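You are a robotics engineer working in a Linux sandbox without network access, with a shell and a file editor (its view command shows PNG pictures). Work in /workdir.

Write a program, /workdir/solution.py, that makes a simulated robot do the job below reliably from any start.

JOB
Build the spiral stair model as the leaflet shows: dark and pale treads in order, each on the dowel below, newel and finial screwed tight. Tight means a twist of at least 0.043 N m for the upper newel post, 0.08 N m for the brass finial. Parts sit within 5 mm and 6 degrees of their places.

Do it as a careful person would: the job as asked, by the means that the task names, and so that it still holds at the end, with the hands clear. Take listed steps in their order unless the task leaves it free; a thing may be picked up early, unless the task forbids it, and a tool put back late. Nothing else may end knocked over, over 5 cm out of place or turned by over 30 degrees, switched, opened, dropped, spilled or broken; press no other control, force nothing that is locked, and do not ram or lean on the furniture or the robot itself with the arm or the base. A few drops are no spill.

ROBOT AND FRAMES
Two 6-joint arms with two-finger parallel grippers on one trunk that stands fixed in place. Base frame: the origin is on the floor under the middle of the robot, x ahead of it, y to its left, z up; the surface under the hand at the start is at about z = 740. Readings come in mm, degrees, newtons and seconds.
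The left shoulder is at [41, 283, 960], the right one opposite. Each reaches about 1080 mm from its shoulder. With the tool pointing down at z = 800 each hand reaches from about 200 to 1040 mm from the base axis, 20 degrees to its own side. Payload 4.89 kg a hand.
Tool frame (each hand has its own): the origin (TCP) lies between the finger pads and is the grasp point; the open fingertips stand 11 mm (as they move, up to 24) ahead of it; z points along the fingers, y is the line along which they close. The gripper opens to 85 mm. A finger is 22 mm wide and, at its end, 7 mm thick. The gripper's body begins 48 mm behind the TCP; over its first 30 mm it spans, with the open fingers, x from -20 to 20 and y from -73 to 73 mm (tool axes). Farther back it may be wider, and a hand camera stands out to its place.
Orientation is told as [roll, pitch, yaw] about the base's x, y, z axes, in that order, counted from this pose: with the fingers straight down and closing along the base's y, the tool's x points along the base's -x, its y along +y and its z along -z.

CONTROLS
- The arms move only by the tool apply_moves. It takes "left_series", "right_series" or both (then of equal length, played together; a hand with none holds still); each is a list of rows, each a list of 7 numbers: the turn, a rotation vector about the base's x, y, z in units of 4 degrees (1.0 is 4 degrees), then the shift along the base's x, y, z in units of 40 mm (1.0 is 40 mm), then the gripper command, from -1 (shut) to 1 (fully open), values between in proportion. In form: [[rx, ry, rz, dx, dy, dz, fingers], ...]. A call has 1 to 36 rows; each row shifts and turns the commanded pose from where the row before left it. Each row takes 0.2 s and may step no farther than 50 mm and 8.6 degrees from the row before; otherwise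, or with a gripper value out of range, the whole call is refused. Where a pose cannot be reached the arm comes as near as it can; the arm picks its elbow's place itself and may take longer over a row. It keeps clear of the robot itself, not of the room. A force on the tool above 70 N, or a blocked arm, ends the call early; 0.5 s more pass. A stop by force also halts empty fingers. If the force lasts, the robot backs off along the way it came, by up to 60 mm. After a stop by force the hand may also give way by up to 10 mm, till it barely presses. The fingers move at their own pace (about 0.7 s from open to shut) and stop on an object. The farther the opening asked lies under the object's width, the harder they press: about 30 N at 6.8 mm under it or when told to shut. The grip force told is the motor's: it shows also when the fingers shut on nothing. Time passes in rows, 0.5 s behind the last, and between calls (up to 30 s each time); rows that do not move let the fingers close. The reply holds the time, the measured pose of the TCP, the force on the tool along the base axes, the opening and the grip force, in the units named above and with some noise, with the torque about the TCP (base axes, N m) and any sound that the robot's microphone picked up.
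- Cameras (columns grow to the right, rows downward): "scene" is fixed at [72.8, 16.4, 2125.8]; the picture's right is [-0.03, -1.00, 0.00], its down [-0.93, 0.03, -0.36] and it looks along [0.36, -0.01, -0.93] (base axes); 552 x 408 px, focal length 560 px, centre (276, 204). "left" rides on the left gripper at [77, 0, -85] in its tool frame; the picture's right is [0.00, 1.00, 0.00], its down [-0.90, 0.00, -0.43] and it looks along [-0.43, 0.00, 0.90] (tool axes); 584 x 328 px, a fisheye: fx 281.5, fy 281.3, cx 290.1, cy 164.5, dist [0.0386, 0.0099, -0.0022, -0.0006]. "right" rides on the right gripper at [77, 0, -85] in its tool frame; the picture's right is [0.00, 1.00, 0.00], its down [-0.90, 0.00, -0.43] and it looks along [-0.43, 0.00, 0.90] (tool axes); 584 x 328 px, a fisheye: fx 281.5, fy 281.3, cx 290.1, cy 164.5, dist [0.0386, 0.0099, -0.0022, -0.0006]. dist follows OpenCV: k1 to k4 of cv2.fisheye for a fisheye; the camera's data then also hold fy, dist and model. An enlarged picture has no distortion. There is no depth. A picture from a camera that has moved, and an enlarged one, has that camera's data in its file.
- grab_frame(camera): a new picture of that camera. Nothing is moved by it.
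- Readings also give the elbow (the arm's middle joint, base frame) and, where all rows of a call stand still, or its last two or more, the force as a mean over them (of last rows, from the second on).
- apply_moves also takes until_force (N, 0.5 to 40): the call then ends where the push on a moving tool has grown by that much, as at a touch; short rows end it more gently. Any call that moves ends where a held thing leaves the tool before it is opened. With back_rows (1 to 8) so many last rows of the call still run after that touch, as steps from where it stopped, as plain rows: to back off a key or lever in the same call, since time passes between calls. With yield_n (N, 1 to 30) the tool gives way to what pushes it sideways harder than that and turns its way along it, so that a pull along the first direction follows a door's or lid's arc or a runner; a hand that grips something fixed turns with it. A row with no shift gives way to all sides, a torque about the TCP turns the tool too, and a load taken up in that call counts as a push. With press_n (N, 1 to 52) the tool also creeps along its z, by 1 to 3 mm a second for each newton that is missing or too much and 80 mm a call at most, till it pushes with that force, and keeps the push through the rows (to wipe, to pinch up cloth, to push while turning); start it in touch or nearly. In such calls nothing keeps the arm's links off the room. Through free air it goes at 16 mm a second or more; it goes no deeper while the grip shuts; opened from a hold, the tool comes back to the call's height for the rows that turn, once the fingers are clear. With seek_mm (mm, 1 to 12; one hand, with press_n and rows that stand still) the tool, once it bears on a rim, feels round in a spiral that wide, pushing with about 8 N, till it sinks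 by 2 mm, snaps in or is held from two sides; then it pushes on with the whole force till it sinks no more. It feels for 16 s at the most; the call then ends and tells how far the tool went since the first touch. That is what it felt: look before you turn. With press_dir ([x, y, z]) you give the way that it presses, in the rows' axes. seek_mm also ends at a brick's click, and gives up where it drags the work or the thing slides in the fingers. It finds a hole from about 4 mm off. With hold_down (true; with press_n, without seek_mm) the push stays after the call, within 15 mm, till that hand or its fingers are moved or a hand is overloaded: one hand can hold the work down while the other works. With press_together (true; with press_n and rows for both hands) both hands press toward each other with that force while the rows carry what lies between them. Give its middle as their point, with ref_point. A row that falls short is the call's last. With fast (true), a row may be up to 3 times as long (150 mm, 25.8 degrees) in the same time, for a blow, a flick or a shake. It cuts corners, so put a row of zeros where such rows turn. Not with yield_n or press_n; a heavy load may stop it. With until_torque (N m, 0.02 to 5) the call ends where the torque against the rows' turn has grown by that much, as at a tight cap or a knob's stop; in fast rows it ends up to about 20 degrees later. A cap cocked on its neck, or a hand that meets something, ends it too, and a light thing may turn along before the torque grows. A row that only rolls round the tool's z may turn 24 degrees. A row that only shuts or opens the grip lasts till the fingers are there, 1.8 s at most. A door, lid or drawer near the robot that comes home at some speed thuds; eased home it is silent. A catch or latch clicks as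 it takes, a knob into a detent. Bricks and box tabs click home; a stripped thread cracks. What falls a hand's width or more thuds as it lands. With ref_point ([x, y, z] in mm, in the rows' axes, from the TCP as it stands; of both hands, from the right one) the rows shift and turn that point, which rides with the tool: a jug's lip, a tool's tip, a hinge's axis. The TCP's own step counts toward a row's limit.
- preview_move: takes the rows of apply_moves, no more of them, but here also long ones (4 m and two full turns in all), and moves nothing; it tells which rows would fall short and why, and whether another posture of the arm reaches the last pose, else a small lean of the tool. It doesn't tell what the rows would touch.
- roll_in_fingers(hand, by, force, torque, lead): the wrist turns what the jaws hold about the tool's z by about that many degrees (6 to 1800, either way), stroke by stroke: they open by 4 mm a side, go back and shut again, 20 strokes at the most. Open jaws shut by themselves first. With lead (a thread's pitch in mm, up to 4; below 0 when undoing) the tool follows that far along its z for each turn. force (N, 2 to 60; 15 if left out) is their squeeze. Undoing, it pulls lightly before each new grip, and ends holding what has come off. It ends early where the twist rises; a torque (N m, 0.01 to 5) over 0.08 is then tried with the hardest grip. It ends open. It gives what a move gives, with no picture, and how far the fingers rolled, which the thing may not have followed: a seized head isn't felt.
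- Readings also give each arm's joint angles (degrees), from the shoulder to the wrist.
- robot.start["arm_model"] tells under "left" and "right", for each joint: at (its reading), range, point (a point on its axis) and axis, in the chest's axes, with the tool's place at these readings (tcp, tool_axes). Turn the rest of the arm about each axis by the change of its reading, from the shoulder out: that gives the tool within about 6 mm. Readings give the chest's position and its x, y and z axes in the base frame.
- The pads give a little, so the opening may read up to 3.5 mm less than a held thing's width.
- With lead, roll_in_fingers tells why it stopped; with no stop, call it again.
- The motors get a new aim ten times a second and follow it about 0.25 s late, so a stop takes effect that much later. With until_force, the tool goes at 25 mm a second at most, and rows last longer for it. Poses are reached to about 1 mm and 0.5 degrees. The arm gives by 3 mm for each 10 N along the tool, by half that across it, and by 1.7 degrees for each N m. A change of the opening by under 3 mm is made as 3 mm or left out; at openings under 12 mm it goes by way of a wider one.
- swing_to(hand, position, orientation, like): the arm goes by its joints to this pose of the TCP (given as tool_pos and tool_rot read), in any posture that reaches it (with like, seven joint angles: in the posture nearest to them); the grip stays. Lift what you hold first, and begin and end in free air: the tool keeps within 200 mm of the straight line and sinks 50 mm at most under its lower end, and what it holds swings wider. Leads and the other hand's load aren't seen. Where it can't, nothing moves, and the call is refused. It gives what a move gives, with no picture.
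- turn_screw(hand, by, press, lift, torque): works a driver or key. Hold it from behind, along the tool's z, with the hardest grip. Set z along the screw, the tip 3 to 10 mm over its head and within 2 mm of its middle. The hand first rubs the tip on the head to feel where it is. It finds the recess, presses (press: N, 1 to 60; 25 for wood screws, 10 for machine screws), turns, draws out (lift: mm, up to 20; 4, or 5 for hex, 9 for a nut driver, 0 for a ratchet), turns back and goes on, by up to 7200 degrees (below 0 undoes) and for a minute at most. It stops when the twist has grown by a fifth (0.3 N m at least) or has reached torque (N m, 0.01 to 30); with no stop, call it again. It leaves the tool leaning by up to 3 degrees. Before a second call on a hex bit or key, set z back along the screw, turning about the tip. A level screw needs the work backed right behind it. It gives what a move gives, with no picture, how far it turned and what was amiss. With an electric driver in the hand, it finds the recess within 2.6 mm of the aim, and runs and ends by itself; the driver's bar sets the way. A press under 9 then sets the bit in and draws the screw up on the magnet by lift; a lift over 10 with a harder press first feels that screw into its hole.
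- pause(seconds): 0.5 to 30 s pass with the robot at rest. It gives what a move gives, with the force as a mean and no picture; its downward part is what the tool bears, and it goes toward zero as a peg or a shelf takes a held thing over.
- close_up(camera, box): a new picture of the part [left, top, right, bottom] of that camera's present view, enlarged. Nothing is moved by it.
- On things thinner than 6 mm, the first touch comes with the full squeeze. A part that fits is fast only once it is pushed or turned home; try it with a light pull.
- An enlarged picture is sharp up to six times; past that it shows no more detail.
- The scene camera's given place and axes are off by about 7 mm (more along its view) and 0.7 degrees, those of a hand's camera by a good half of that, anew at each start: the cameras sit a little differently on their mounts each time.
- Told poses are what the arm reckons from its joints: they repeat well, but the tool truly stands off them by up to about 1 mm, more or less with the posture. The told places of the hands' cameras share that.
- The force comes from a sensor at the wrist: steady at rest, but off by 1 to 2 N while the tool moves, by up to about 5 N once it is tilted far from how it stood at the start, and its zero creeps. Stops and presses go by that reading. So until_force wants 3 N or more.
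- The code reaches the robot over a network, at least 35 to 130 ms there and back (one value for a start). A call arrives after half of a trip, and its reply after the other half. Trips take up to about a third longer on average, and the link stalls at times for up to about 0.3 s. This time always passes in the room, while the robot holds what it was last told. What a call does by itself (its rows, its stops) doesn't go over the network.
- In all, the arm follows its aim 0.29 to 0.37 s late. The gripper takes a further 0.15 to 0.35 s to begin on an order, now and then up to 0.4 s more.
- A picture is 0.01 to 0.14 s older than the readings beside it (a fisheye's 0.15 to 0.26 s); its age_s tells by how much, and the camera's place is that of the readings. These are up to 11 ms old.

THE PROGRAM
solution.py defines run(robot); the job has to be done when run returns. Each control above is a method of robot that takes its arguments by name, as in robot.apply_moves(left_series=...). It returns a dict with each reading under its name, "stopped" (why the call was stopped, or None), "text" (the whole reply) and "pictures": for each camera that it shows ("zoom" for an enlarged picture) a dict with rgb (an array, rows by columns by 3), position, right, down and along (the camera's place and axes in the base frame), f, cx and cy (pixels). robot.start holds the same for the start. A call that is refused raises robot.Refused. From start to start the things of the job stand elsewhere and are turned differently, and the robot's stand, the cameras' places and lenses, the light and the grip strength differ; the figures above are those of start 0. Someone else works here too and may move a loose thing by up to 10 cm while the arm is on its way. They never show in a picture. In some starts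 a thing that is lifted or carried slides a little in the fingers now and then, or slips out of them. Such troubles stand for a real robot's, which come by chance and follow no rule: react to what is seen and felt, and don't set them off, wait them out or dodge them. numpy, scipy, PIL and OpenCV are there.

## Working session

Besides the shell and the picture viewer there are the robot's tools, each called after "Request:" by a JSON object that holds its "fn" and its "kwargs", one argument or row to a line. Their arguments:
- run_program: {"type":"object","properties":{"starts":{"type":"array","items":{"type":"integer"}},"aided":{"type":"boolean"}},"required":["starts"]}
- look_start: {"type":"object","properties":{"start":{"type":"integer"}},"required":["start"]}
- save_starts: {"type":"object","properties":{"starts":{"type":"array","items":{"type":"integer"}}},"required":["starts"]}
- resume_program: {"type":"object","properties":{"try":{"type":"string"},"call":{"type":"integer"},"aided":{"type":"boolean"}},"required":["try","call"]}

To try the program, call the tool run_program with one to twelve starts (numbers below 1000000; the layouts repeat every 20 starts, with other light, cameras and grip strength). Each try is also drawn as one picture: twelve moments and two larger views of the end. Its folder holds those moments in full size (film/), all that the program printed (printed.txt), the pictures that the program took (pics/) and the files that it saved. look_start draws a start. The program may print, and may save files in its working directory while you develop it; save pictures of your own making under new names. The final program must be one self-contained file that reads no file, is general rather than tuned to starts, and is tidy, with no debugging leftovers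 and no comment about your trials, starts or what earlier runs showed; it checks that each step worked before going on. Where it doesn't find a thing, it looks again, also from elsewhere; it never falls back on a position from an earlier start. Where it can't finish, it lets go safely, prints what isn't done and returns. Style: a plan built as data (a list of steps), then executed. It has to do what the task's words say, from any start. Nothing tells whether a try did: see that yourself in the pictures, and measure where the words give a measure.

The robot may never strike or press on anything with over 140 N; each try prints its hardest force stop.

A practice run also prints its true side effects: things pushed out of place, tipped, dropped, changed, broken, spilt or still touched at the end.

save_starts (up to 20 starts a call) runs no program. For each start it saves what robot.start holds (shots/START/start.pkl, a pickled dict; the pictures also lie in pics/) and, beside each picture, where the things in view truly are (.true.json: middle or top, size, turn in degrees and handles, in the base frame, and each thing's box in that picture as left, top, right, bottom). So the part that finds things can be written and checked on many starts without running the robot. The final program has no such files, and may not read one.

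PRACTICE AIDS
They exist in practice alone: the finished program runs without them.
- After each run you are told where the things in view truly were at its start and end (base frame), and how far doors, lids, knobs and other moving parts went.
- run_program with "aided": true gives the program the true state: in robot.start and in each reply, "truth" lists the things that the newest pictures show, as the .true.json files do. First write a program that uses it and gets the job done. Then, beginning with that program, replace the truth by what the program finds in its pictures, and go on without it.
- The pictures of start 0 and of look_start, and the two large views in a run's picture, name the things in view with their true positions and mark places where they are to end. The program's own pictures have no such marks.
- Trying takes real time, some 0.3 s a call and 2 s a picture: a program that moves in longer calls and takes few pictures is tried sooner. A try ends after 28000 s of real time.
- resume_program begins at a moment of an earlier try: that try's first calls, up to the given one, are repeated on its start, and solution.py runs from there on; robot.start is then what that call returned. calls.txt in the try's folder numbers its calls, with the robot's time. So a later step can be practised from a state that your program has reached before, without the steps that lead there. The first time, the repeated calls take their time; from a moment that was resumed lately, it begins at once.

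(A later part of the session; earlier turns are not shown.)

```bash
cd /workdir/dev; cat p1b_kit.py; cat p2_hand.py
```

```text
# ---------------------------------------------------------------- the kit (mm, degrees)

SHADES = ("pale", "dark")
TABLE = 740.0
THICK = 16.0
PLINTH_TOP = TABLE + 24.0
LOWER_SHOULDER = PLINTH_TOP + 106.0
POST_LENGTH = 114.0
UPPER_SHOULDER = LOWER_SHOULDER + POST_LENGTH
STUD = 13.0
COLLAR_HEIGHT = 12.0
FINIAL_RADIUS = 11.2
STEP_ANGLE = 24.0
HOLE = polar(42.0, -STEP_ANGLE / 2)
DOWEL = polar(42.0, STEP_ANGLE / 2)
DOWEL_HEIGHT = 7.0

TREAD = np.r_[polar(92.0, np.linspace(-13, 13, 5)), polar(16.0, np.arange(90, 271, 22.5))]
LANDING = np.r_[[[115, -16, 0], [115, 38, 0], [12, 38, 0]], polar(16.0, np.arange(112.5, 271, 22.5))]
HANDRAIL = grid([34, 117], [28, 41], [33, 46])
PLINTH = polar(95 * np.sqrt(2), np.arange(45, 360, 90))
STAND = polar(21 * np.sqrt(2), np.arange(45, 360, 90))
LEAFLET_WIDTH, LEAFLET_DEPTH, LEAFLET_HEIGHT = 430.0, 155.0, 270.0
POST_PROFILE = [(6, -POST_LENGTH), (6, -1.2), (5.2, 0), (3, 0), (3, STUD - 1.5), (2, STUD)]
FINIAL_PROFILE = [(10.8, 0), (10.8, 13), (5.8, 16.2), (10.5, 21.1), (11.5, 26.2), (8.2, 32), (2.2, 35.3)]

BORE_RIMS = along_circle((0, 0, 0), 6.23, 32, True), along_circle(HOLE, 3.0, 16, True)
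TREAD_FACE = Face(along_polygon(TREAD, 2.0), *BORE_RIMS)
LANDING_FACE = Face(along_polygon(LANDING, 2.0), *BORE_RIMS)
PLINTH_FACE = Face(along_polygon(PLINTH, 5.0))
COLLAR_FACE = Face(along_circle((0, 0, 0), 13.0, 64), along_circle((0, 0, 0), 6.2, 32, True))
POST_SHAPE = Turned(POST_PROFILE)
FINIAL_SHAPE = Turned(FINIAL_PROFILE)
MODELS = {"pale": TREAD_FACE, "dark": TREAD_FACE, "landing": LANDING_FACE, "collar": COLLAR_FACE,
          "post": POST_SHAPE, "finial": FINIAL_SHAPE, "plinth": PLINTH_FACE}


def slab(outline, bottom):
    """Points all over a flat part whose top is at z = 0."""
    middle = outline.mean(0)
    rim = along_polygon(outline, 4.0)[0]
    return np.concatenate([outline, rim, rim + [0, 0, bottom]] + [middle + s * (rim[::3] - middle) for s in (0.3, 0.65)])


def rod(radius, bottom, top):
    return polar(radius, np.arange(0, 360, 45), np.linspace(bottom, top, int((top - bottom) / 5) + 2)[:, None]).reshape(-1, 3)


def leaflet_body():
    y, s = grid(np.linspace(-0.5, 0.5, 45) * (LEAFLET_WIDTH + 20), np.linspace(0, 2, 50)).T
    return np.c_[s * LEAFLET_DEPTH, y, (1 - abs(1 - s)) * LEAFLET_HEIGHT]


TREAD_BODY = np.r_[slab(TREAD, -THICK), [DOWEL + [0, 0, DOWEL_HEIGHT]]]
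BODIES = {"pale": TREAD_BODY, "dark": TREAD_BODY,
          "landing": np.r_[slab(LANDING, -THICK), grid(np.linspace(38, 113, 16), [34.5], np.linspace(6, 42, 7))],
          "collar": rod(13, -COLLAR_HEIGHT, 0), "post": np.r_[rod(6, -POST_LENGTH, 0), rod(3, 0, STUD)],
          "finial": rod(FINIAL_RADIUS, 0, 35.5), "plinth": np.r_[slab(PLINTH, TABLE - PLINTH_TOP), rod(6, 0, 106), rod(3, 106, 106 + STUD)],
          "brass": rod(17, 0, 22), "stand": slab(STAND, -22), "leaflet": leaflet_body()}


DEPTH = {kind: -body[:, 2].min() for kind, body in BODIES.items()}


class Part:
    def __init__(self, kind, pose):
        self.kind, self.pose = kind, pose

    def body(self):
        return carry(self.pose, BODIES[self.kind])

    def middle(self):
        body = self.body()
        return (body.max(0) + body.min(0)) / 2

    def upright(self):
        return tilt_of(self.pose) < 20


def lying(kind, middle, yaw):
    """A round part on its side, with its top toward yaw."""
    body = BODIES[kind]
    pose = frame([middle[0], middle[1], TABLE + body[:, 0].max()], turn("z", yaw) @ turn("y", 90))
    return Part(kind, pose @ frame([0, 0, -(body[:, 2].max() + body[:, 2].min()) / 2]))


def standing(kind, middle, yaw):
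    """A part the right way up on the table."""
    body = BODIES[kind]
    return Part(kind, level([middle[0], middle[1], TABLE - body[:, 2].min()], yaw) @ frame(-(body.max(0) + body.min(0)) * [0.5, 0.5, 0]))


class Grip:
    """A way to hold a part: the tool's pose in the part's frame.

    The lowest edge of the fingertips is level with `at`, which is given in the frame `within` whose z points up.
    """

    def __init__(self, at, width, yaw, lean=0.0, within=np.eye(4)):
        pose = tool((0, 0, 0), yaw, lean)
        lift = [0, 0, 11 * abs(np.sin(np.radians(lean)))]
        self.pose = within @ shifted(pose, np.add(at, lift) - carry(pose, (0, 0, fingertip(width))))
        self.width, self.opening, self.name = width, width + 11, (at[0], round(yaw), lean)


ROUND_YAWS = (0, 45, -45, 90, -90, 135, -135, 180)


def fitting_grips(part):
    """The grips with which a part can go on the newel, the best first.

    A tread is held by its hub, or it would jam like a drawer; the tool leans outward to clear the newel.
    """
    if not part.upright():
        return []
    if part.kind in SHADES:
        return [Grip((x, 0, 3 - THICK), 32.5, yaw, lean) for x, yaw, leans in ((-9, 0, (32, 15, 48, 0)), (0, 180, (30, 15, 44))) for lean in leans]
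    if part.kind == "landing":
        return [Grip((12, 11, -11), 54.0, 0, lean) for lean in (0, 12, -12)]
    depth, width, leans = {"collar": (2.5 - COLLAR_HEIGHT, 26.0, (0, 15)), "post": (-42, 12.0, (0,)),
                           "finial": (5, 2 * FINIAL_RADIUS, (0,))}[part.kind]
    return [Grip((0, 0, depth), width, yaw - yaw_of(part.pose), lean) for lean in leans for yaw in ROUND_YAWS]


def moving_grips(part):
    """The grips with which a part can be moved on the table, or stood up."""
    leans = (0, 15, -15, 30, -30)
    if part.kind in SHADES:
        return [Grip((x, 0, 2.5 - THICK), 33 + 0.1 * x, yaw, lean) for x in (40, 10, 75) for lean in leans for yaw in (0, 180)]
    if part.kind == "landing":
        return [Grip((23, 11, -11), 54.0, yaw, lean) for lean in leans[:3] for yaw in (0, 180)]
    if part.upright():
        depth, width = {"collar": (2.5 - COLLAR_HEIGHT, 26.0), "post": (-42, 12.0), "finial": (3, 2 * FINIAL_RADIUS)}[part.kind]
        return [Grip((0, 0, depth), width, yaw - yaw_of(part.pose), lean) for lean in leans for yaw in ROUND_YAWS]
    side = frame(axes=turn("y", -90))
    ways = [(13, 180, -30), (11, 0, 60), (13, 0, 0), (13, 180, 0), (13, 180, 25), (13, 0, 25)]
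    return [Grip((x, 0, 2.2 - FINIAL_RADIUS), 2 * FINIAL_RADIUS, yaw, lean, side) for x, yaw, lean in ways]


# ---------------------------------------------------------------- arms

class Trouble(Exception):
    """A step did not go as it should."""


CAMERA_AT = np.array([77.0, 0.0, -85.0])
CAMERA_LOOKS = unit([-0.4305, 0.0, 0.9026])
REAL_JOINTS = [0, 1, 3, 4, 5, 6]
WRIST_LIMIT = 173.5


def fingertip(gap):
    """How far the fingertips stand ahead of the TCP."""
    return float(np.interp(gap, [0, 20, 40, 56, 70, 85], [24.3, 24.3, 22.7, 19.9, 16.2, 11.0]))


def gripper_boxes(gap):
    """Boxes round the gripper in the tool frame, as (low, high) corners; each has a twin at -y."""
    y, tip = gap / 2, fingertip(gap)
    return np.array([[(-11, y, tip - 40), (11, y + 7, tip)], [(-9, y + 7, tip - 42), (9, y + 14, tip - 6)],
                     [(-18, y, tip - 64), (18, y + 33, tip - 41)], [(-20, 0, -100), (20, 70, -48)],
                     [(-38, 0, -150), (38, 38, -96)], [(-53, 0, -124), (-30, 16, -81)], [(38, 0, -120), (62, 8, -96)],
                     [(61, 0, -120), (99, 14, -80)]], float)


def box_corners(box):
    return grid(*np.transpose(box))


def box_distance(points, boxes):
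    outside = np.maximum(boxes[:, 0] - points[:, None], points[:, None] - boxes[:, 1])
    return float(np.linalg.norm(np.maximum(outside, 0), axis=2).min(initial=1e3))


class Arm:
    """The joint chain of one arm, in the posture with the elbow up and the wrist outward."""

    def __init__(self, model, chest):
        self.rest = np.array(model["at"], float)[REAL_JOINTS]
        self.limits = np.array(model["range"], float)[REAL_JOINTS]
        self.points = np.array(model["point"], float)[REAL_JOINTS] + chest
        self.axes = unit(np.array(model["axis"], float)[REAL_JOINTS])
        self.tool = frame(np.array(model["tcp"]) + chest, Rotation.from_matrix(np.array(model["tool_axes"]).T).as_matrix())
        self.solved = {}

    def forward(self, joints):
        """The tool's pose, and a point and the direction of each joint's axis."""
        turns = Rotation.from_rotvec(self.axes * (joints - self.rest)[:, None], degrees=True).as_matrix()
        pose, points, axes = np.eye(4), [], []
        for point, axis, r in zip(self.points, self.axes, turns):
            points.append(carry(pose, point))
            axes.append(pose[:3, :3] @ axis)
            pose = pose @ frame(point - r @ point, r)
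        return pose @ self.tool, np.array(points), np.array(axes)

    def solve(self, goal):
        """Joint angles for a tool pose, or None. The last joint's limit is left to the caller."""
        key = np.round(goal, 3).tobytes()
        if key not in self.solved:
            self.solved[key] = self.search(goal)
        return self.solved[key]

    def search(self, goal):
        joints = self.rest.copy()
        for _ in range(25):
            pose, points, axes = self.forward(joints)
            spin = Rotation.from_matrix(goal[:3, :3] @ pose[:3, :3].T)
            twist = spin.as_quat(canonical=True)
            twist = 2 * np.arctan2(twist[:3] @ axes[5], twist[3])
            swing = (spin * Rotation.from_rotvec(-twist * axes[5])).as_rotvec()
            joints[5] = wrap(joints[5] + np.degrees(twist))
            error = np.r_[goal[:3, 3] - pose[:3, 3], 200 * swing]
            if np.linalg.norm(error) < 0.5:
                within = (joints > self.limits[:, 0] + 3) & (joints < self.limits[:, 1] - 3)
                return joints if within[:5].all() and joints[2] > 12 and 20 < joints[4] < 160 else None
            jacobian = np.r_[np.cross(axes, pose[:3, 3] - points).T, 200 * axes.T]
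            step = np.degrees(np.linalg.solve(jacobian.T @ jacobian + 100 * np.eye(6), jacobian.T @ error))
            joints += step * min(1.0, 25 / (np.abs(step).max() + 1e-9))
            joints[2] = max(joints[2], 4.0)
        return None

    def reaches(self, goal, margin=0.0):
        joints = self.solve(goal)
        return joints is not None and abs(joints[5]) <= WRIST_LIMIT - margin

    def links(self, joints):
        """Capsules round the wrist and the forearm: (end, end, radius)."""
        pose, points, _ = self.forward(joints)
        elbow, forearm_end, wrist = points[2:5]
        head = carry(pose, (0, 0, -242))
        return [(carry(pose, (0, 0, -150)), carry(pose, (0, 0, -265)), 42), (head, wrist + 25 * unit(wrist - head), 43),
                (wrist, forearm_end + 25 * unit(forearm_end - wrist), 45), (forearm_end, elbow, 50)]


class Hand:
    """One arm with its gripper and camera. While it holds a part, held is that part and hold its pose in the tool frame."""

    def __init__(self, robot, side, readings):
        self.robot, self.side, self.readings = robot, side, readings
        self.sign = 1.0 if side == "left" else -1.0
        self.arm = Arm(robot.start["arm_model"][side], np.array(robot.start["chest position"], float))
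        self.lens = View(robot.start["pictures"][side])
        self.camera = inv(self.pose) @ self.lens.told
        self.mount = np.eye(4)
        self.opening = 85.0
        self.held = self.hold = None

    def read(self, name):
        return np.array(self.readings[f"{self.side}_{name}"], float)

    @property
    def pose(self):
        return frame(self.read("tool_pos"), turn("xyz", self.read("tool_rot")) @ DOWN)

    @property
    def gap(self):
        return float(self.read("finger_gap"))

    def clearance(self, pose, points, gap):
        """The least room that gripper and arm leave to the points and the table; negative where the pose is out of reach."""
        joints = self.arm.solve(pose)
        if joints is None:
            return -1.0
        boxes, local = gripper_boxes(gap), carry(inv(pose), points)
        local[:, 1] = np.abs(local[:, 1])
        room = [box_distance(local[np.abs(local).max(axis=1) < 190], boxes)]
        room.append(min(carry(pose, box_corners(box))[:, 2].min() for box in boxes[2:]) - TABLE)
        for a, b, radius in self.arm.links(joints):
            along = np.clip((points - a) @ (b - a) / ((b - a) @ (b - a)), 0, 1)
            room.append(np.linalg.norm(points - a - along[:, None] * (b - a), axis=1).min() - radius - 8)
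            room.append(min(a[2], b[2]) - radius - 8 - TABLE)
        return min(room)

    def play(self, poses, **options):
        """Send the tool through the poses, one a row. Returns why it stopped early, or None."""
        rows = []
        for before, pose in zip([self.pose] + poses, poses):
            spin = Rotation.from_matrix(pose[:3, :3] @ before[:3, :3].T).as_rotvec(degrees=True)
            shift = pose[:3, 3] - before[:3, 3]
            rows.append([float(x) for x in (*spin / 4, *shift / 40, self.opening / 42.5 - 1)])
        for first in range(0, len(rows), 36):
            self.readings.update(self.robot.apply_moves(**{f"{self.side}_series": rows[first:first + 36]}, **options))
            if self.readings["stopped"]:
                log("stopped", self.side, self.readings["stopped"][28:100], self.pose[:3, 3], self.read("contact_force"))
                return self.readings["stopped"]
        return None

    def line(self, start, goal, step=40.0):
        """Poses along a straight line; the tool turns the way round that the last joint allows."""
        shift = goal[:3, 3] - start[:3, 3]
        a, b = self.arm.solve(start), self.arm.solve(goal)
        far = a is not None and b is not None and (np.linalg.norm(shift[:2]) > 30 or abs(b[5] - a[5]) > 10)
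        roll = self.sign * (a[5] - b[5]) if far else 0.0
        rest = Rotation.from_matrix(goal[:3, :3] @ turn("z", -roll) @ start[:3, :3].T).as_rotvec(degrees=True)
        turning = np.linalg.norm(rest + roll * start[:3, 2]) + 0.3 * np.linalg.norm(rest)
        count = int(np.ceil(max(np.linalg.norm(shift) / step, turning / 7.0, 1)))
        poses = []
        for s in np.arange(1, count + 1) / count:
            axes = Rotation.from_rotvec(s * rest, degrees=True).as_matrix() @ start[:3, :3] @ turn("z", s * roll)
            pose = frame(start[:3, 3] + s * shift, axes)
            joints = self.arm.solve(pose) if far and s < 1 else None
            if joints is not None:
                wanted = a[5] + s * (b[5] - a[5])
                wrist = wanted + wrap(joints[5] - wanted)
                pose = pose @ level((0, 0, 0), self.sign * (wrist - np.clip(wrist, -WRIST_LIMIT, WRIST_LIMIT)))
            poses.append(pose)
        return poses

    def path(self, goals, step=40.0):
        poses = [self.pose]
        for goal in goals:
            if max(difference(poses[-1], goal)) > 0.01:
                poses += self.line(poses[-1], goal, step) + [goal]
        return poses[1:]

    def move(self, *goals, step=40.0, rest=1, **options):
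        poses = [self.pose]
        for pose in self.path(goals, step):
            if difference(poses[-1], pose)[1] > 8.4:
                poses += self.line(poses[-1], pose)[:-1]
            poses.append(pose)
        return self.play(poses[1:] + [poses[-1]] * rest, **options)

    def settle(self, goal, within=0.5):
        """Take out what the joints fall short."""
        for _ in range(2):
            if max(difference(self.pose, goal)) < within:
                break
            spin = Rotation.from_matrix(self.pose[:3, :3].T @ goal[:3, :3]).as_rotvec(degrees=True)
            self.move(self.pose @ nudge(0.6 * np.r_[(inv(self.pose) @ goal)[:3, 3], spin]), step=10, rest=0)

    def feel(self):
        """The force on the tool at rest."""
        self.play([self.pose] * 3)
        return self.read("mean force")

    def jaws(self, opening):
        self.opening = float(np.clip(opening, 0, 85))
        self.play([self.pose] * 3)

    def roll(self, **options):
        self.readings.update(self.robot.roll_in_fingers(hand=self.side, **options))
        self.opening = self.gap
        log("roll", self.pose[:3, 3], self.readings["fingers rolled"], self.readings["stopped"])
        return self.readings["stopped"]

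    def enlarge(self, box):
        reply = self.robot.close_up(camera=self.side, box=[int(round(x)) for x in box])
        view = View(reply["pictures"]["zoom"], self.mount)
        for box in gripper_boxes(self.gap)[:4]:
            for mirror in ([1, 1, 1], [1, -1, 1]):
                corners = box_corners(np.maximum(box, [-99, -99, -62])) * mirror
                view.hide(carry(self.pose, corners))
        return view

    def zoom(self, points, margin=1.15):
        """An enlarged picture that holds these points."""
        pixels = self.lens.project(points, self.pose @ self.camera @ self.mount)
        middle = (pixels.max(0) + pixels.min(0)) / 2
        half = np.clip(margin * np.ptp(pixels, axis=0).max() / 2, 35, self.lens.size[1] / 2)
        middle = np.clip(middle, half, self.lens.size - half)
        return self.enlarge(np.r_[middle - half, middle + half])


def looking_at(point, distance, yaw, lean=0.0):
    """The tool pose that has the point in the middle of the hand's picture."""
    pose = tool((0, 0, 0), yaw, lean)
    return shifted(pose, np.asarray(point) - carry(pose, CAMERA_AT + distance * CAMERA_LOOKS))
```

```bash
cd /workdir/dev; cat p3_find.py
```

```text
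# ---------------------------------------------------------------- finding things on the table

CELL = 2.0
CHART_X, CHART_Y = np.arange(150, 1200, CELL), np.arange(-750, 750, CELL)
FLAT = (9, 9, 0.3, 0.1, 0.1, 12)


def tints(view):
    """Redness, blueness and brightness of each pixel, as logarithms counted from the table's green."""
    light = np.log(view.smooth + 3)
    tint = np.stack([light[..., 0] - light[..., 1], light[..., 2] - light[..., 1], light[..., 1]], -1)
    green = (tint[..., 0] < -0.15) & (tint[..., 1] > -0.25) & (tint[..., 2] > 3.6)
    return tint - (np.median(tint[green], axis=0) if green.sum() > 500 else np.float32([-0.31, -0.03, 4.6]))


def materials(tint):
    red, blue, light = np.moveaxis(tint, -1, 0)
    table = (red < 0.15) & (blue > -0.25)
    brass = (blue < -0.52) & (red < 0.5 - 0.3 * blue)
    plain = ~table & (blue > -0.16) & (red < 0.43)
    cherry = ~brass & (red > 0.73)
    return {"table": table, "brass": brass, "grey": plain & (light < 0.15), "paper": plain & (light > 0.15),
            "cherry": cherry, "wood": ~(table | brass | plain | cherry)}


class Chart:
    """A map of the table: for each material, the share of the views that show it at each place."""

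    def __init__(self, views, z):
        self.z = z
        places = np.stack(np.broadcast_arrays(CHART_X[:, None], CHART_Y, z), -1)
        votes, count = {}, 0
        for view in views:
            seen = view.shows(places)
            count = count + seen
            for name, there in materials(view.sample(view.project(places), tints(view))).items():
                votes[name] = votes.get(name, 0) + (there & seen)
        self.share = {name: np.float32(v / np.maximum(count, 1)) for name, v in votes.items()}

    @staticmethod
    def cells(points):
        return (np.asarray(points)[..., :2] - [CHART_X[0], CHART_Y[0]]) / CELL

    def at(self, name, points):
        i, j = np.clip(np.round(self.cells(points)), 0, [len(CHART_X) - 1, len(CHART_Y) - 1]).astype(int).T
        return self.share[name][i, j]

    def search(self, field, outline, yaws, least, most, around=None):
        """Poses at which the outline lies on the field, with none of it (or with `around`) next to the outline."""
        middle = (outline.max(0) + outline.min(0)) / 2
        half = int(np.linalg.norm(outline - middle, axis=1).max() / CELL) + 9
        scores = []
        for yaw in yaws:
            inside = np.zeros((2 * half + 1,) * 2, np.uint8)
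            corners = carry(level((0, 0, 0), yaw), outline - middle)[:, 1::-1] / CELL + half
            cv2.fillPoly(inside, [np.int32(np.round(corners))], 1)
            distance = cv2.distanceTransform(1 - inside, cv2.DIST_L2, 3) * CELL
            ring = (distance > 5) & (distance < 13)
            score = cv2.filter2D(field, -1, np.float32(inside / inside.sum() - (around is None) * ring / ring.sum()))
            scores.append(score if around is None else score * cv2.filter2D(around, -1, np.float32(ring / ring.sum())))
        best, which, found = np.max(scores, axis=0), np.argmax(scores, axis=0), []
        while len(found) < most and best.max() > least:
            i, j = np.unravel_index(best.argmax(), best.shape)
            found.append(level((CHART_X[i], CHART_Y[j], self.z), yaws[which[i, j]]) @ frame(-middle))
            taken = self.cells(carry(found[-1], outline))[:, ::-1]
            cv2.polylines(best, [np.int32(taken)], True, 0, 12)
            cv2.fillPoly(best, [np.int32(taken)], 0)
        return found

    def blobs(self, name, smallest, largest):
        """Middle and long direction of each patch of that material with an area between these (square mm)."""
        mask = cv2.morphologyEx(np.uint8(self.share[name] > 0.45), cv2.MORPH_CLOSE, np.ones((3, 3), np.uint8))
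        count, labels = cv2.connectedComponents(mask)
        for label in range(1, count):
            i, j = np.nonzero(labels == label)
            if smallest < len(i) * CELL ** 2 < largest:
                xy = np.c_[CHART_X[i], CHART_Y[j]]
                long = np.linalg.eigh(np.cov(xy.T))[1][:, 1]
                yield xy.mean(0), float(np.degrees(np.arctan2(long[1], long[0])))


def best_views(views, points, count=2):
    """The views that show these points whole and most nearly from above."""
    def merit(view):
        return view.shows(points).mean() + 0.3 * unit(view.pose[:3, 3] - points.mean(0))[2]
    ranked = sorted(views, key=merit, reverse=True)
    return ranked[:1] + [view for view in ranked[1:count] if view.shows(points).all()]


def slack_of(part):
    """How far a part that rests on the table may be from its supposed pose, in its own axes."""
    if not part.upright():
        return 0.3, 9, 9, 25, 1, 0.1
    return (3, 3, 0.7, 1, 1, 0.1) if part.kind == "post" else FLAT


def best_fit(views, guesses, reaches=(8, 6, 4, 2, 1)):
    """Of several guesses at a part on the table, the one that the pictures confirm best, and that share."""
    fits = [fit_model(views, MODELS[part.kind], part.pose, slack_of(part), reaches) for part in guesses]
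    best = int(np.argmax([share for _, share in fits]))
    return Part(guesses[best].kind, fits[best][0]), fits[best][1]


def shade_of(view, pose):
    """Whether the tread at this pose is dark or pale."""
    spots = carry(pose, grid([12, 20, 28, 60, 70, 80], [-8, 0, 8], [0]))
    spots = spots[view.shows(spots) | (np.arange(len(spots)) < 3)]
    red, blue, light = np.median(view.sample(view.project(spots), tints(view)), axis=0)
    return "pale" if light - 3 * (red + blue) > -0.68 else "dark"


def end_for_end(part):
    about = frame((BODIES[part.kind].max(0) + BODIES[part.kind].min(0)) / 2)
    return Part(part.kind, part.pose @ about @ level((0, 0, 0), 180) @ inv(about))


def find_flat_parts(views, chart):
    found = []
    for kind, material, outline, most in (("pale", "wood", TREAD, 16), ("landing", "cherry", LANDING, 2)):
        for pose in chart.search(chart.share[material], outline, np.arange(0, 360, 7.5), 0.4, most):
            guess = Part(kind, at_height(pose, TABLE + THICK))
            seen = best_views(views, carry(guess.pose, outline), 1)
            part, share = best_fit(seen, [guess, end_for_end(guess)])
            log("flat", kind, part.pose[:2, 3], share) if 0.4 < share < 0.7 else None
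            if share > 0.5:
                found.append(Part(shade_of(seen[0], part.pose), part.pose) if kind == "pale" else part)
    return found


def find_brass(chart, keep_off):
    """Small brass things; a close look has to tell which is which."""
    return [Part("brass", level([*xy, TABLE], yaw)) for xy, yaw in chart.blobs("brass", 250, 1500)
            if all(np.linalg.norm(xy - centre) > radius for centre, radius in keep_off)]


def find_fixtures(views):
    """The plinth (its yaw is known only up to a quarter turn), the post's stand and the leaflet."""
    top = Chart(views, PLINTH_TOP)
    grey, found = top.share["grey"] + 0.7 * top.share["brass"], []
    for pose in top.search(grey + 0.7 * (top.share["wood"] + top.share["cherry"]), PLINTH, np.arange(0, 90, 5.0), 0.45, 1, top.share["table"]):
        found.append(best_fit(best_views(views, carry(pose, PLINTH)), [Part("plinth", pose)])[0])
    found += [Part("stand", pose) for pose in top.search(grey, STAND, np.arange(0, 90, 15.0), 0.45, 1, top.share["table"])]
    floor = Chart(views, TABLE)
    ahead = np.roll(floor.share["table"], int(14 / CELL), axis=0)
    strip = np.array([[0, -1, 0], [8, -1, 0], [8, 1, 0], [0, 1, 0]]) * [1, LEAFLET_WIDTH / 2, 1]
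    found += [Part("leaflet", pose) for pose in floor.search(floor.share["paper"] * ahead, strip, np.arange(-40, 41, 2.0), 0.2, 1)]
    return found


def fit_near(views, part, reach, slack, model=None):
    """Fit a part near its supposed pose; if that fails, from guesses round it."""
    reaches = (reach, 0.7 * reach, 0.4 * reach, 1.2, 0.7, 0.5)
    best = (part, 0.0)
    for shift in [np.zeros(3)] + list(polar(1.4 * reach, np.arange(0, 360, 60))):
        pose, share = fit_model(views, model or MODELS[part.kind], shifted(part.pose, shift), slack, reaches)
        best = max(best, (Part(part.kind, pose), share), key=lambda fit: fit[1])
        if share > 0.75:
            break
    return best


def fit_mount(fits, pose, start):
    """The camera's correction and the part's, six numbers each, that agree with all views; and the typical miss."""
    slack = np.array([5, 5, 5, 0.6, 0.6, 0.6, 20, 20, 0.7, 0.2, 0.2, 10])

    def errors(x):
        return np.concatenate([misses(view, matches, pose @ nudge(x[6:]), view.told @ nudge(x[:6])) for view, matches in fits])

    rough = least_squares(lambda x: np.r_[errors(x), x / slack], start).x
    best = least_squares(lambda x: np.r_[errors(x) / np.sqrt(1 + errors(x) ** 2 / 0.3), x / slack], rough).x
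    return best, float(np.percentile(np.abs(errors(best)), 75))


def fit_in_hand(view, part, hand_pose):
    """Fit a held part. The pads leave it free to slide along them and to pitch, but hardly anything else."""
    heading = part.pose if DEPTH[part.kind] == THICK else part.pose @ level((0, 0, 0), yaw_of(inv(part.pose) @ hand_pose))
    seen, share = fit_near([view], Part(part.kind, heading), 3, (1.5, 1, 0.7, 0.15, 1.0, 3))
    return Part(part.kind, seen.pose @ inv(heading) @ part.pose), share


def fit_newel(view, pose):
    """Find the newel by the four rims on its top. Returns the shift from this pose, and how well they show."""
    shifts = grid(np.arange(-5, 5, 0.12), np.arange(-5, 5, 0.12), [0])
    light = np.log(cv2.GaussianBlur(view.rgb, (0, 0), 0.12 * view.scale(pose[:3, 3])) + 15)
    brass = np.clip((light[..., 1] - light[..., 2] - 0.3) / 0.15, 0, 1)
    score = 0
    for radius, z in ((6.0, -1.0), (5.2, 0), (3.0, STUD - 1.2), (2.0, STUD)):
        rims = [carry(pose, polar(radius + by, np.arange(0, 360, 10), z)) for by in (-0.2, 0.2)]
        inner, outer = (view.project(shifts[:, None] + rim) for rim in rims)
        step = np.linalg.norm(view.sample(inner, light) - view.sample(outer, light), axis=2)
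        score = score + np.mean(np.tanh(step / 0.25) * view.sample(inner, brass), axis=1) / 4
    return shifts[score.argmax()], float(score.max())


def fit_on_newel(view, guesses, shoulder):
    """Of several guesses at a part on the newel, the one that the picture confirms best, and that share."""
    kind, fits = guesses[0].kind, []
    flat = isinstance(MODELS[kind], Face)
    for guess in guesses:
        view.hidden, free = view.hidden.copy(), view.hidden
        if flat and guess.pose[2, 3] < shoulder + STUD:
            view.hide(carry(at_height(guess.pose, shoulder), np.r_[rod(6.5, min(guess.pose[2, 3] - shoulder, 0), 0), rod(3.5, 0, STUD)]))
        model = Turned(POST_PROFILE, (-50, STUD)) if kind == "post" else MODELS[kind]
        fits.append(fit_model([view], model, guess.pose, (0.7, 0.7, 3, 0.3, 0.3, 4 if DEPTH[kind] == THICK else 0.01)))
        view.hidden = free
    pose, share = max(fits, key=lambda fit: fit[1])
    return Part(kind, pose), share
```

```bash
cd /workdir/dev; cat p4_cell.py
```

```text
# ---------------------------------------------------------------- the table, and moving about over it

LOOKOUT = 1110.0
SURVEY = [(450, 400, 15), (740, 400, 8), (700, 120, 5), (450, 120, 15)]
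SURVEY_AGAIN = [(360, 560, 15), (680, 560, 15), (780, 280, -8), (620, 0, -8), (360, 100, 15)]
CALIBRATION = [(0, 0, 190, 0), (0, 0, 310, 110), (0, 0, 310, -110), (90, 0, 190, 0), (-90, 0, 190, 0), (0, 25, 190, 0)]
HOVER = 45.0
CROSSING = TABLE + 110.0


class Cell:
    """The two hands and what is known of the things round them.

    The plinth's frame has its x along the first tread; built parts are kept in that frame.
    feared holds places where a lost part may be.
    """

    def __init__(self, robot):
        readings = dict(robot.start)
        self.hands = [Hand(robot, side, readings) for side in ("left", "right")]
        self.fixtures, self.loose, self.built, self.feared = {}, [], [], []

    @property
    def plinth(self):
        return self.fixtures["plinth"]

    def stair(self):
        return [Part(part.kind, self.plinth.pose @ part.pose) for part in self.built]

    def has(self, kind):
        return any(part.kind == kind for part in self.built)

    def obstacles(self, but=None):
        parts = list(self.fixtures.values()) + self.loose + self.stair() + self.feared
        return np.concatenate([[[0, 0, -1e3]]] + [part.body() for part in parts if part is not but])

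    # ---- travel

    def room(self, hand, pose, points):
        """The least room round the hand and what it holds."""
        room = hand.clearance(pose, points, hand.gap)
        if hand.held:
            body = BODIES[hand.held.kind]
            room = min(room, box_distance(carry(inv(pose @ hand.hold), points), np.array([[body.min(0), body.max(0)]])),
                       carry(pose @ hand.hold, body)[:, 2].min() - TABLE)
        return room

    def route(self, hand, goal):
        """The lowest clear way to the goal: up, across and down."""
        start, points = hand.pose, self.obstacles()
        spare = [min(self.room(hand, pose, points) - 1.5, 10) for pose in (start, goal)]
        lowest = CROSSING if np.linalg.norm((goal - start)[:2, 3]) > 60 else min(start[2, 3], goal[2, 3])
        for pull in (0, 60, 150):
            for rise in (0, 30, 60, 90, 120, 160, 200, 250, 300):
                ends = [at_height(pose, max(pose[2, 3], lowest + rise)) for pose in (start, goal)]
                inward = [(hand.arm.points[0] - pose[:3, 3]) * [1, 1, 0] for pose in ends]
                ends = [shifted(pose, pull * unit(way) * (np.linalg.norm(way) > 650)) for pose, way in zip(ends, inward)]
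                legs = [(*ends, 18.0), (start, ends[0], spare[0]), (ends[1], goal, max(spare[1], 0))]
                if all(self.room(hand, pose, points) > least for a, b, least in legs for pose in hand.line(a, b, 25)):
                    return ends + [goal]
        raise Trouble(f"the {hand.side} hand has no clear way")

    def travel(self, hand, goal):
        for other in self.hands:
            if other is not hand:
                self.park(other)
        if hand.move(*self.route(hand, goal)) or difference(hand.pose, goal)[0] > 6:
            raise Trouble(f"the {hand.side} hand was stopped on its way")

    def park(self, hand):
        goal = tool((360, 540 * hand.sign, LOOKOUT), 0)
        if difference(hand.pose, goal)[0] > 20:
            hand.move(*self.route(hand, goal))

    def nearest_hands(self, point):
        return sorted(self.hands, key=lambda hand: -hand.sign * point[1])

    # ---- looking

    def look(self, points, distance, leans=(22, 5, -12), yaws=ROUND_YAWS, hands=None):
        """An enlarged picture of these points, from the first viewpoint that a hand can take."""
        middle, obstacles = (points.max(0) + points.min(0)) / 2, self.obstacles()
        for farther in (0, 50, 110, 180):
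            for lean in leans:
                for hand in hands or self.nearest_hands(middle):
                    for yaw in yaws:
                        pose = looking_at(middle, distance + farther, yaw, lean)
                        if hand.arm.reaches(pose) and self.room(hand, pose, obstacles) > 22:
                            self.travel(hand, pose)
                            return hand.zoom(points)
        raise Trouble("no viewpoint is within reach")

    def survey(self, spots):
        views = []
        for hand in self.hands:
            hand.jaws(85)
            for x, y, lean in spots:
                self.travel(hand, tool((x, y * hand.sign, LOOKOUT), 0, lean))
                views.append((hand, hand.enlarge((126, 0, 454, 328))))
        return views

    def take_stock(self, survey):
        """Work out from the survey's pictures where everything is."""
        for hand, view in survey:
            view.pose = view.told @ hand.mount
        views = [view for _, view in survey]
        found = {part.kind: part for part in find_fixtures(views)}
        if "plinth" not in found:
            raise Trouble("the plinth is not to be seen")
        if self.built:
            turns = [found["plinth"].pose @ level((0, 0, 0), yaw) for yaw in (0, 90, 180, 270)]
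            found["plinth"].pose = min(turns, key=lambda pose: difference(pose, self.plinth.pose)[1])
        self.fixtures.update(found)
        for view in views:
            for part in self.stair():
                view.hide(part.body())
        self.loose = find_flat_parts(views, Chart(views, TABLE + 9))
        if "stand" in found and not self.has("post"):
            self.loose.append(Part("post", at_height(found["stand"].pose, TABLE + 3.5 + POST_LENGTH)))
        for view in views:
            for part in self.loose:
                if part.kind not in SHADES:
                    view.hide(carry(part.pose, HANDRAIL if part.kind == "landing" else rod(10, -POST_LENGTH, STUD)))
        keep_off = [(found[kind].pose[:2, 3], radius) for kind, radius in (("plinth", 105), ("stand", 30)) if kind in found]
        self.loose += find_brass(Chart(views, TABLE + 9), keep_off)
        log("stock", " ".join(part.kind[:2] for part in self.loose))

    def calibrate(self, hand):
        """Find how the camera sits on the hand, from several views of one tread."""
        treads = [part for part in self.loose if part.kind in SHADES]
        points = self.obstacles()
        for part in sorted(treads, key=lambda part: np.linalg.norm(part.middle()[:2] - [520, 280 * hand.sign]))[:3]:
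            start, fits, six, spread = part.pose, [], np.zeros(12), 1.0
            for yaw, lean, distance, aside in CALIBRATION:
                pose = shifted(looking_at(part.middle(), distance, yaw, lean), (0, aside, 0))
                while self.room(hand, pose, points) < 22 and pose[2, 3] < LOOKOUT:
                    pose = shifted(pose, -20 * pose[:3, :3] @ CAMERA_LOOKS)
                self.travel(hand, pose)
                view = hand.zoom(part.body(), 1.4)
                seen, share = fit_near([view], part, 8, (9, 9, 5, 0.5, 0.5, 9))
                log("cal", hand.side, seen.pose[:3, 3], share) if share < 0.8 else None
                if share > 0.6:
                    fits.append((view, match_edges(view, TREAD_FACE, seen.pose, 0.5)[0]))
                    six, spread = fit_mount(fits, start, six)
                    hand.mount, part.pose = nudge(six[:6]), start @ nudge(six[6:])
            log("mount", hand.side, six[:6], len(fits), spread)
            if len(fits) >= len(CALIBRATION) - 1 and spread < 0.3:
                return
            hand.mount = np.eye(4)
        raise Trouble(f"the {hand.side} camera could not be calibrated")

    def measure_plinth(self):
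        """Look straight down on the plinth; while it is bare, turn its frame to the dowel."""
        view = self.look(carry(self.plinth.pose, 1.08 * PLINTH), 340)
        for part in self.stair():
            view.hide(part.body())
        seen, share = fit_near([view], self.plinth, 6, FLAT)
        log("plinth", seen.pose[:3, 3], yaw_of(seen.pose), share)
        if share < 0.4:
            raise Trouble("the plinth is not where it was")
        self.plinth.pose = at_height(seen.pose, PLINTH_TOP)
        if not self.built:
            turns = [self.plinth.pose @ level((0, 0, 0), yaw) for yaw in (0, 90, 180, 270)]
            spots = HOLE + grid([-1, 0, 1], [-1, 0, 1], [5])
            redness = [np.median(view.sample(view.project(carry(pose, spots)), tints(view))[:, 0]) for pose in turns]
            self.plinth.pose = turns[int(np.argmax(redness))]
            log("dowel", yaw_of(self.plinth.pose), np.array(redness))

    def identify_brass(self):
        """Look closely at each small brass thing, to tell what it is and how it lies."""
        for thing in [part for part in self.loose if part.kind == "brass"]:
            xy, yaw = thing.pose[:2, 3], yaw_of(thing.pose)
            view = self.look(rod(32, 0, 20) + [*xy, TABLE], 200)
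            for xy, yaw in Chart([view], TABLE + 11).blobs("brass", 250, 1500):
                guesses = [standing("collar", xy, 0), standing("finial", xy, 0), lying("finial", xy, yaw), lying("finial", xy, yaw + 180)]
                part, share = best_fit([view], guesses, (4, 2, 1, 0.6))
                log("brass", part.kind, part.pose[:3, 3], part.pose[:3, 2], share)
                if share > 0.45 and np.linalg.norm(xy - thing.pose[:2, 3]) < 20 and thing in self.loose:
                    self.loose[self.loose.index(thing)] = part

    def measure_post(self, post):
        middle = carry(post.pose, rod(14, -POST_LENGTH + 20, STUD))
        views = [self.look(middle, 260, (-15, 0), [yaw + by for by in (0, 30, -30, 180)]) for yaw in (-45, 45)]
        pose, share = fit_model(views, Turned(POST_PROFILE, (-90, STUD)), post.pose, (6, 6, 1, 3, 3, 0.01), (6, 3, 1.5, 0.7, 0.5))
        log("post", pose[:3, 3] - post.pose[:3, 3], tilt_of(pose), share)
        if share < 0.5:
            raise Trouble("the post is not in its stand")
        post.pose = pose

    def inspect(self, hand, part):
        """Measure a part closely, from where the hand stands."""
        view = hand.zoom(part.body(), 1.3)
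        seen, share = fit_near([view], part, 5 if part.kind in ("landing",) + SHADES else 3, slack_of(part))
        log("inspect", part.kind, seen.pose[:3, 3] - part.pose[:3, 3], difference(seen.pose, part.pose)[1], share)
        if share < 0.55 or (part.kind in SHADES and shade_of(view, seen.pose) != part.kind):
            raise Trouble(f"the {part.kind} part is not where it was")
        if part.kind != "post":
            part.pose = seen.pose

    # ---- taking and putting

    @staticmethod
    def can_hold(hand, pose, grip, points, rises=(0, HOVER)):
        """Whether the hand can hold a part that has this pose, and come and go from above."""
        poses = [raised(pose @ grip.pose, rise) for rise in rises]
        return all(hand.arm.reaches(pose, 4.0) and hand.clearance(pose, points, grip.opening) > 2.5 for pose in poses)

    def free_spots(self, kind, points):
        """Middles of empty patches of the table where a part may be put down."""
        reach = np.ptp(BODIES[kind][:, :2], axis=0).max() / 2 + 35
        spots = sorted(grid(np.arange(400, 841, 55), np.arange(-440, 441, 55)), key=lambda xy: np.hypot(xy[0] - 520, abs(xy[1]) - 230))
        return [xy for xy in spots if np.linalg.norm(points[:, :2] - xy, axis=1).min() > reach]

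    def pick(self, hand, part, grip):
        hand.jaws(grip.opening)
        self.travel(hand, raised(part.pose @ grip.pose, HOVER + 15 * (part.kind == "post")))
        self.inspect(hand, part)
        goal = part.pose @ grip.pose
        if hand.move(at_height(goal, hand.pose[2, 3]), raised(goal, 12), step=5, until_force=8) or hand.move(goal, step=2.5, until_force=6):
            hand.move(raised(hand.pose, HOVER), step=10)
            raise Trouble(f"the fingers met something at the {part.kind} part")
        hand.settle(goal, 0.8)
        hand.jaws(0)
        log("grip", hand.side, grip.name, hand.gap)
        hand.held, hand.hold = part, inv(hand.pose) @ part.pose
        self.loose.remove(part)
        if abs(hand.gap - grip.width) > 4:
            self.let_go(hand, grip.opening)
            raise Trouble(f"the {part.kind} part is not in the fingers")

    def let_go(self, hand, opening):
        hand.jaws(opening)
        hand.held = hand.hold = None
        hand.move(raised(hand.pose, HOVER), step=12)

    def put_down(self, hand, pose):
        part, width = hand.held, hand.gap
        goal = pose @ inv(hand.hold)
        self.travel(hand, raised(goal, HOVER))
        hand.move(raised(goal, 8), step=5, until_force=8) or hand.move(raised(goal, -1.2), step=1.5, until_force=4)
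        self.let_go(hand, width + 11)
        self.loose.append(Part(part.kind, pose))
```

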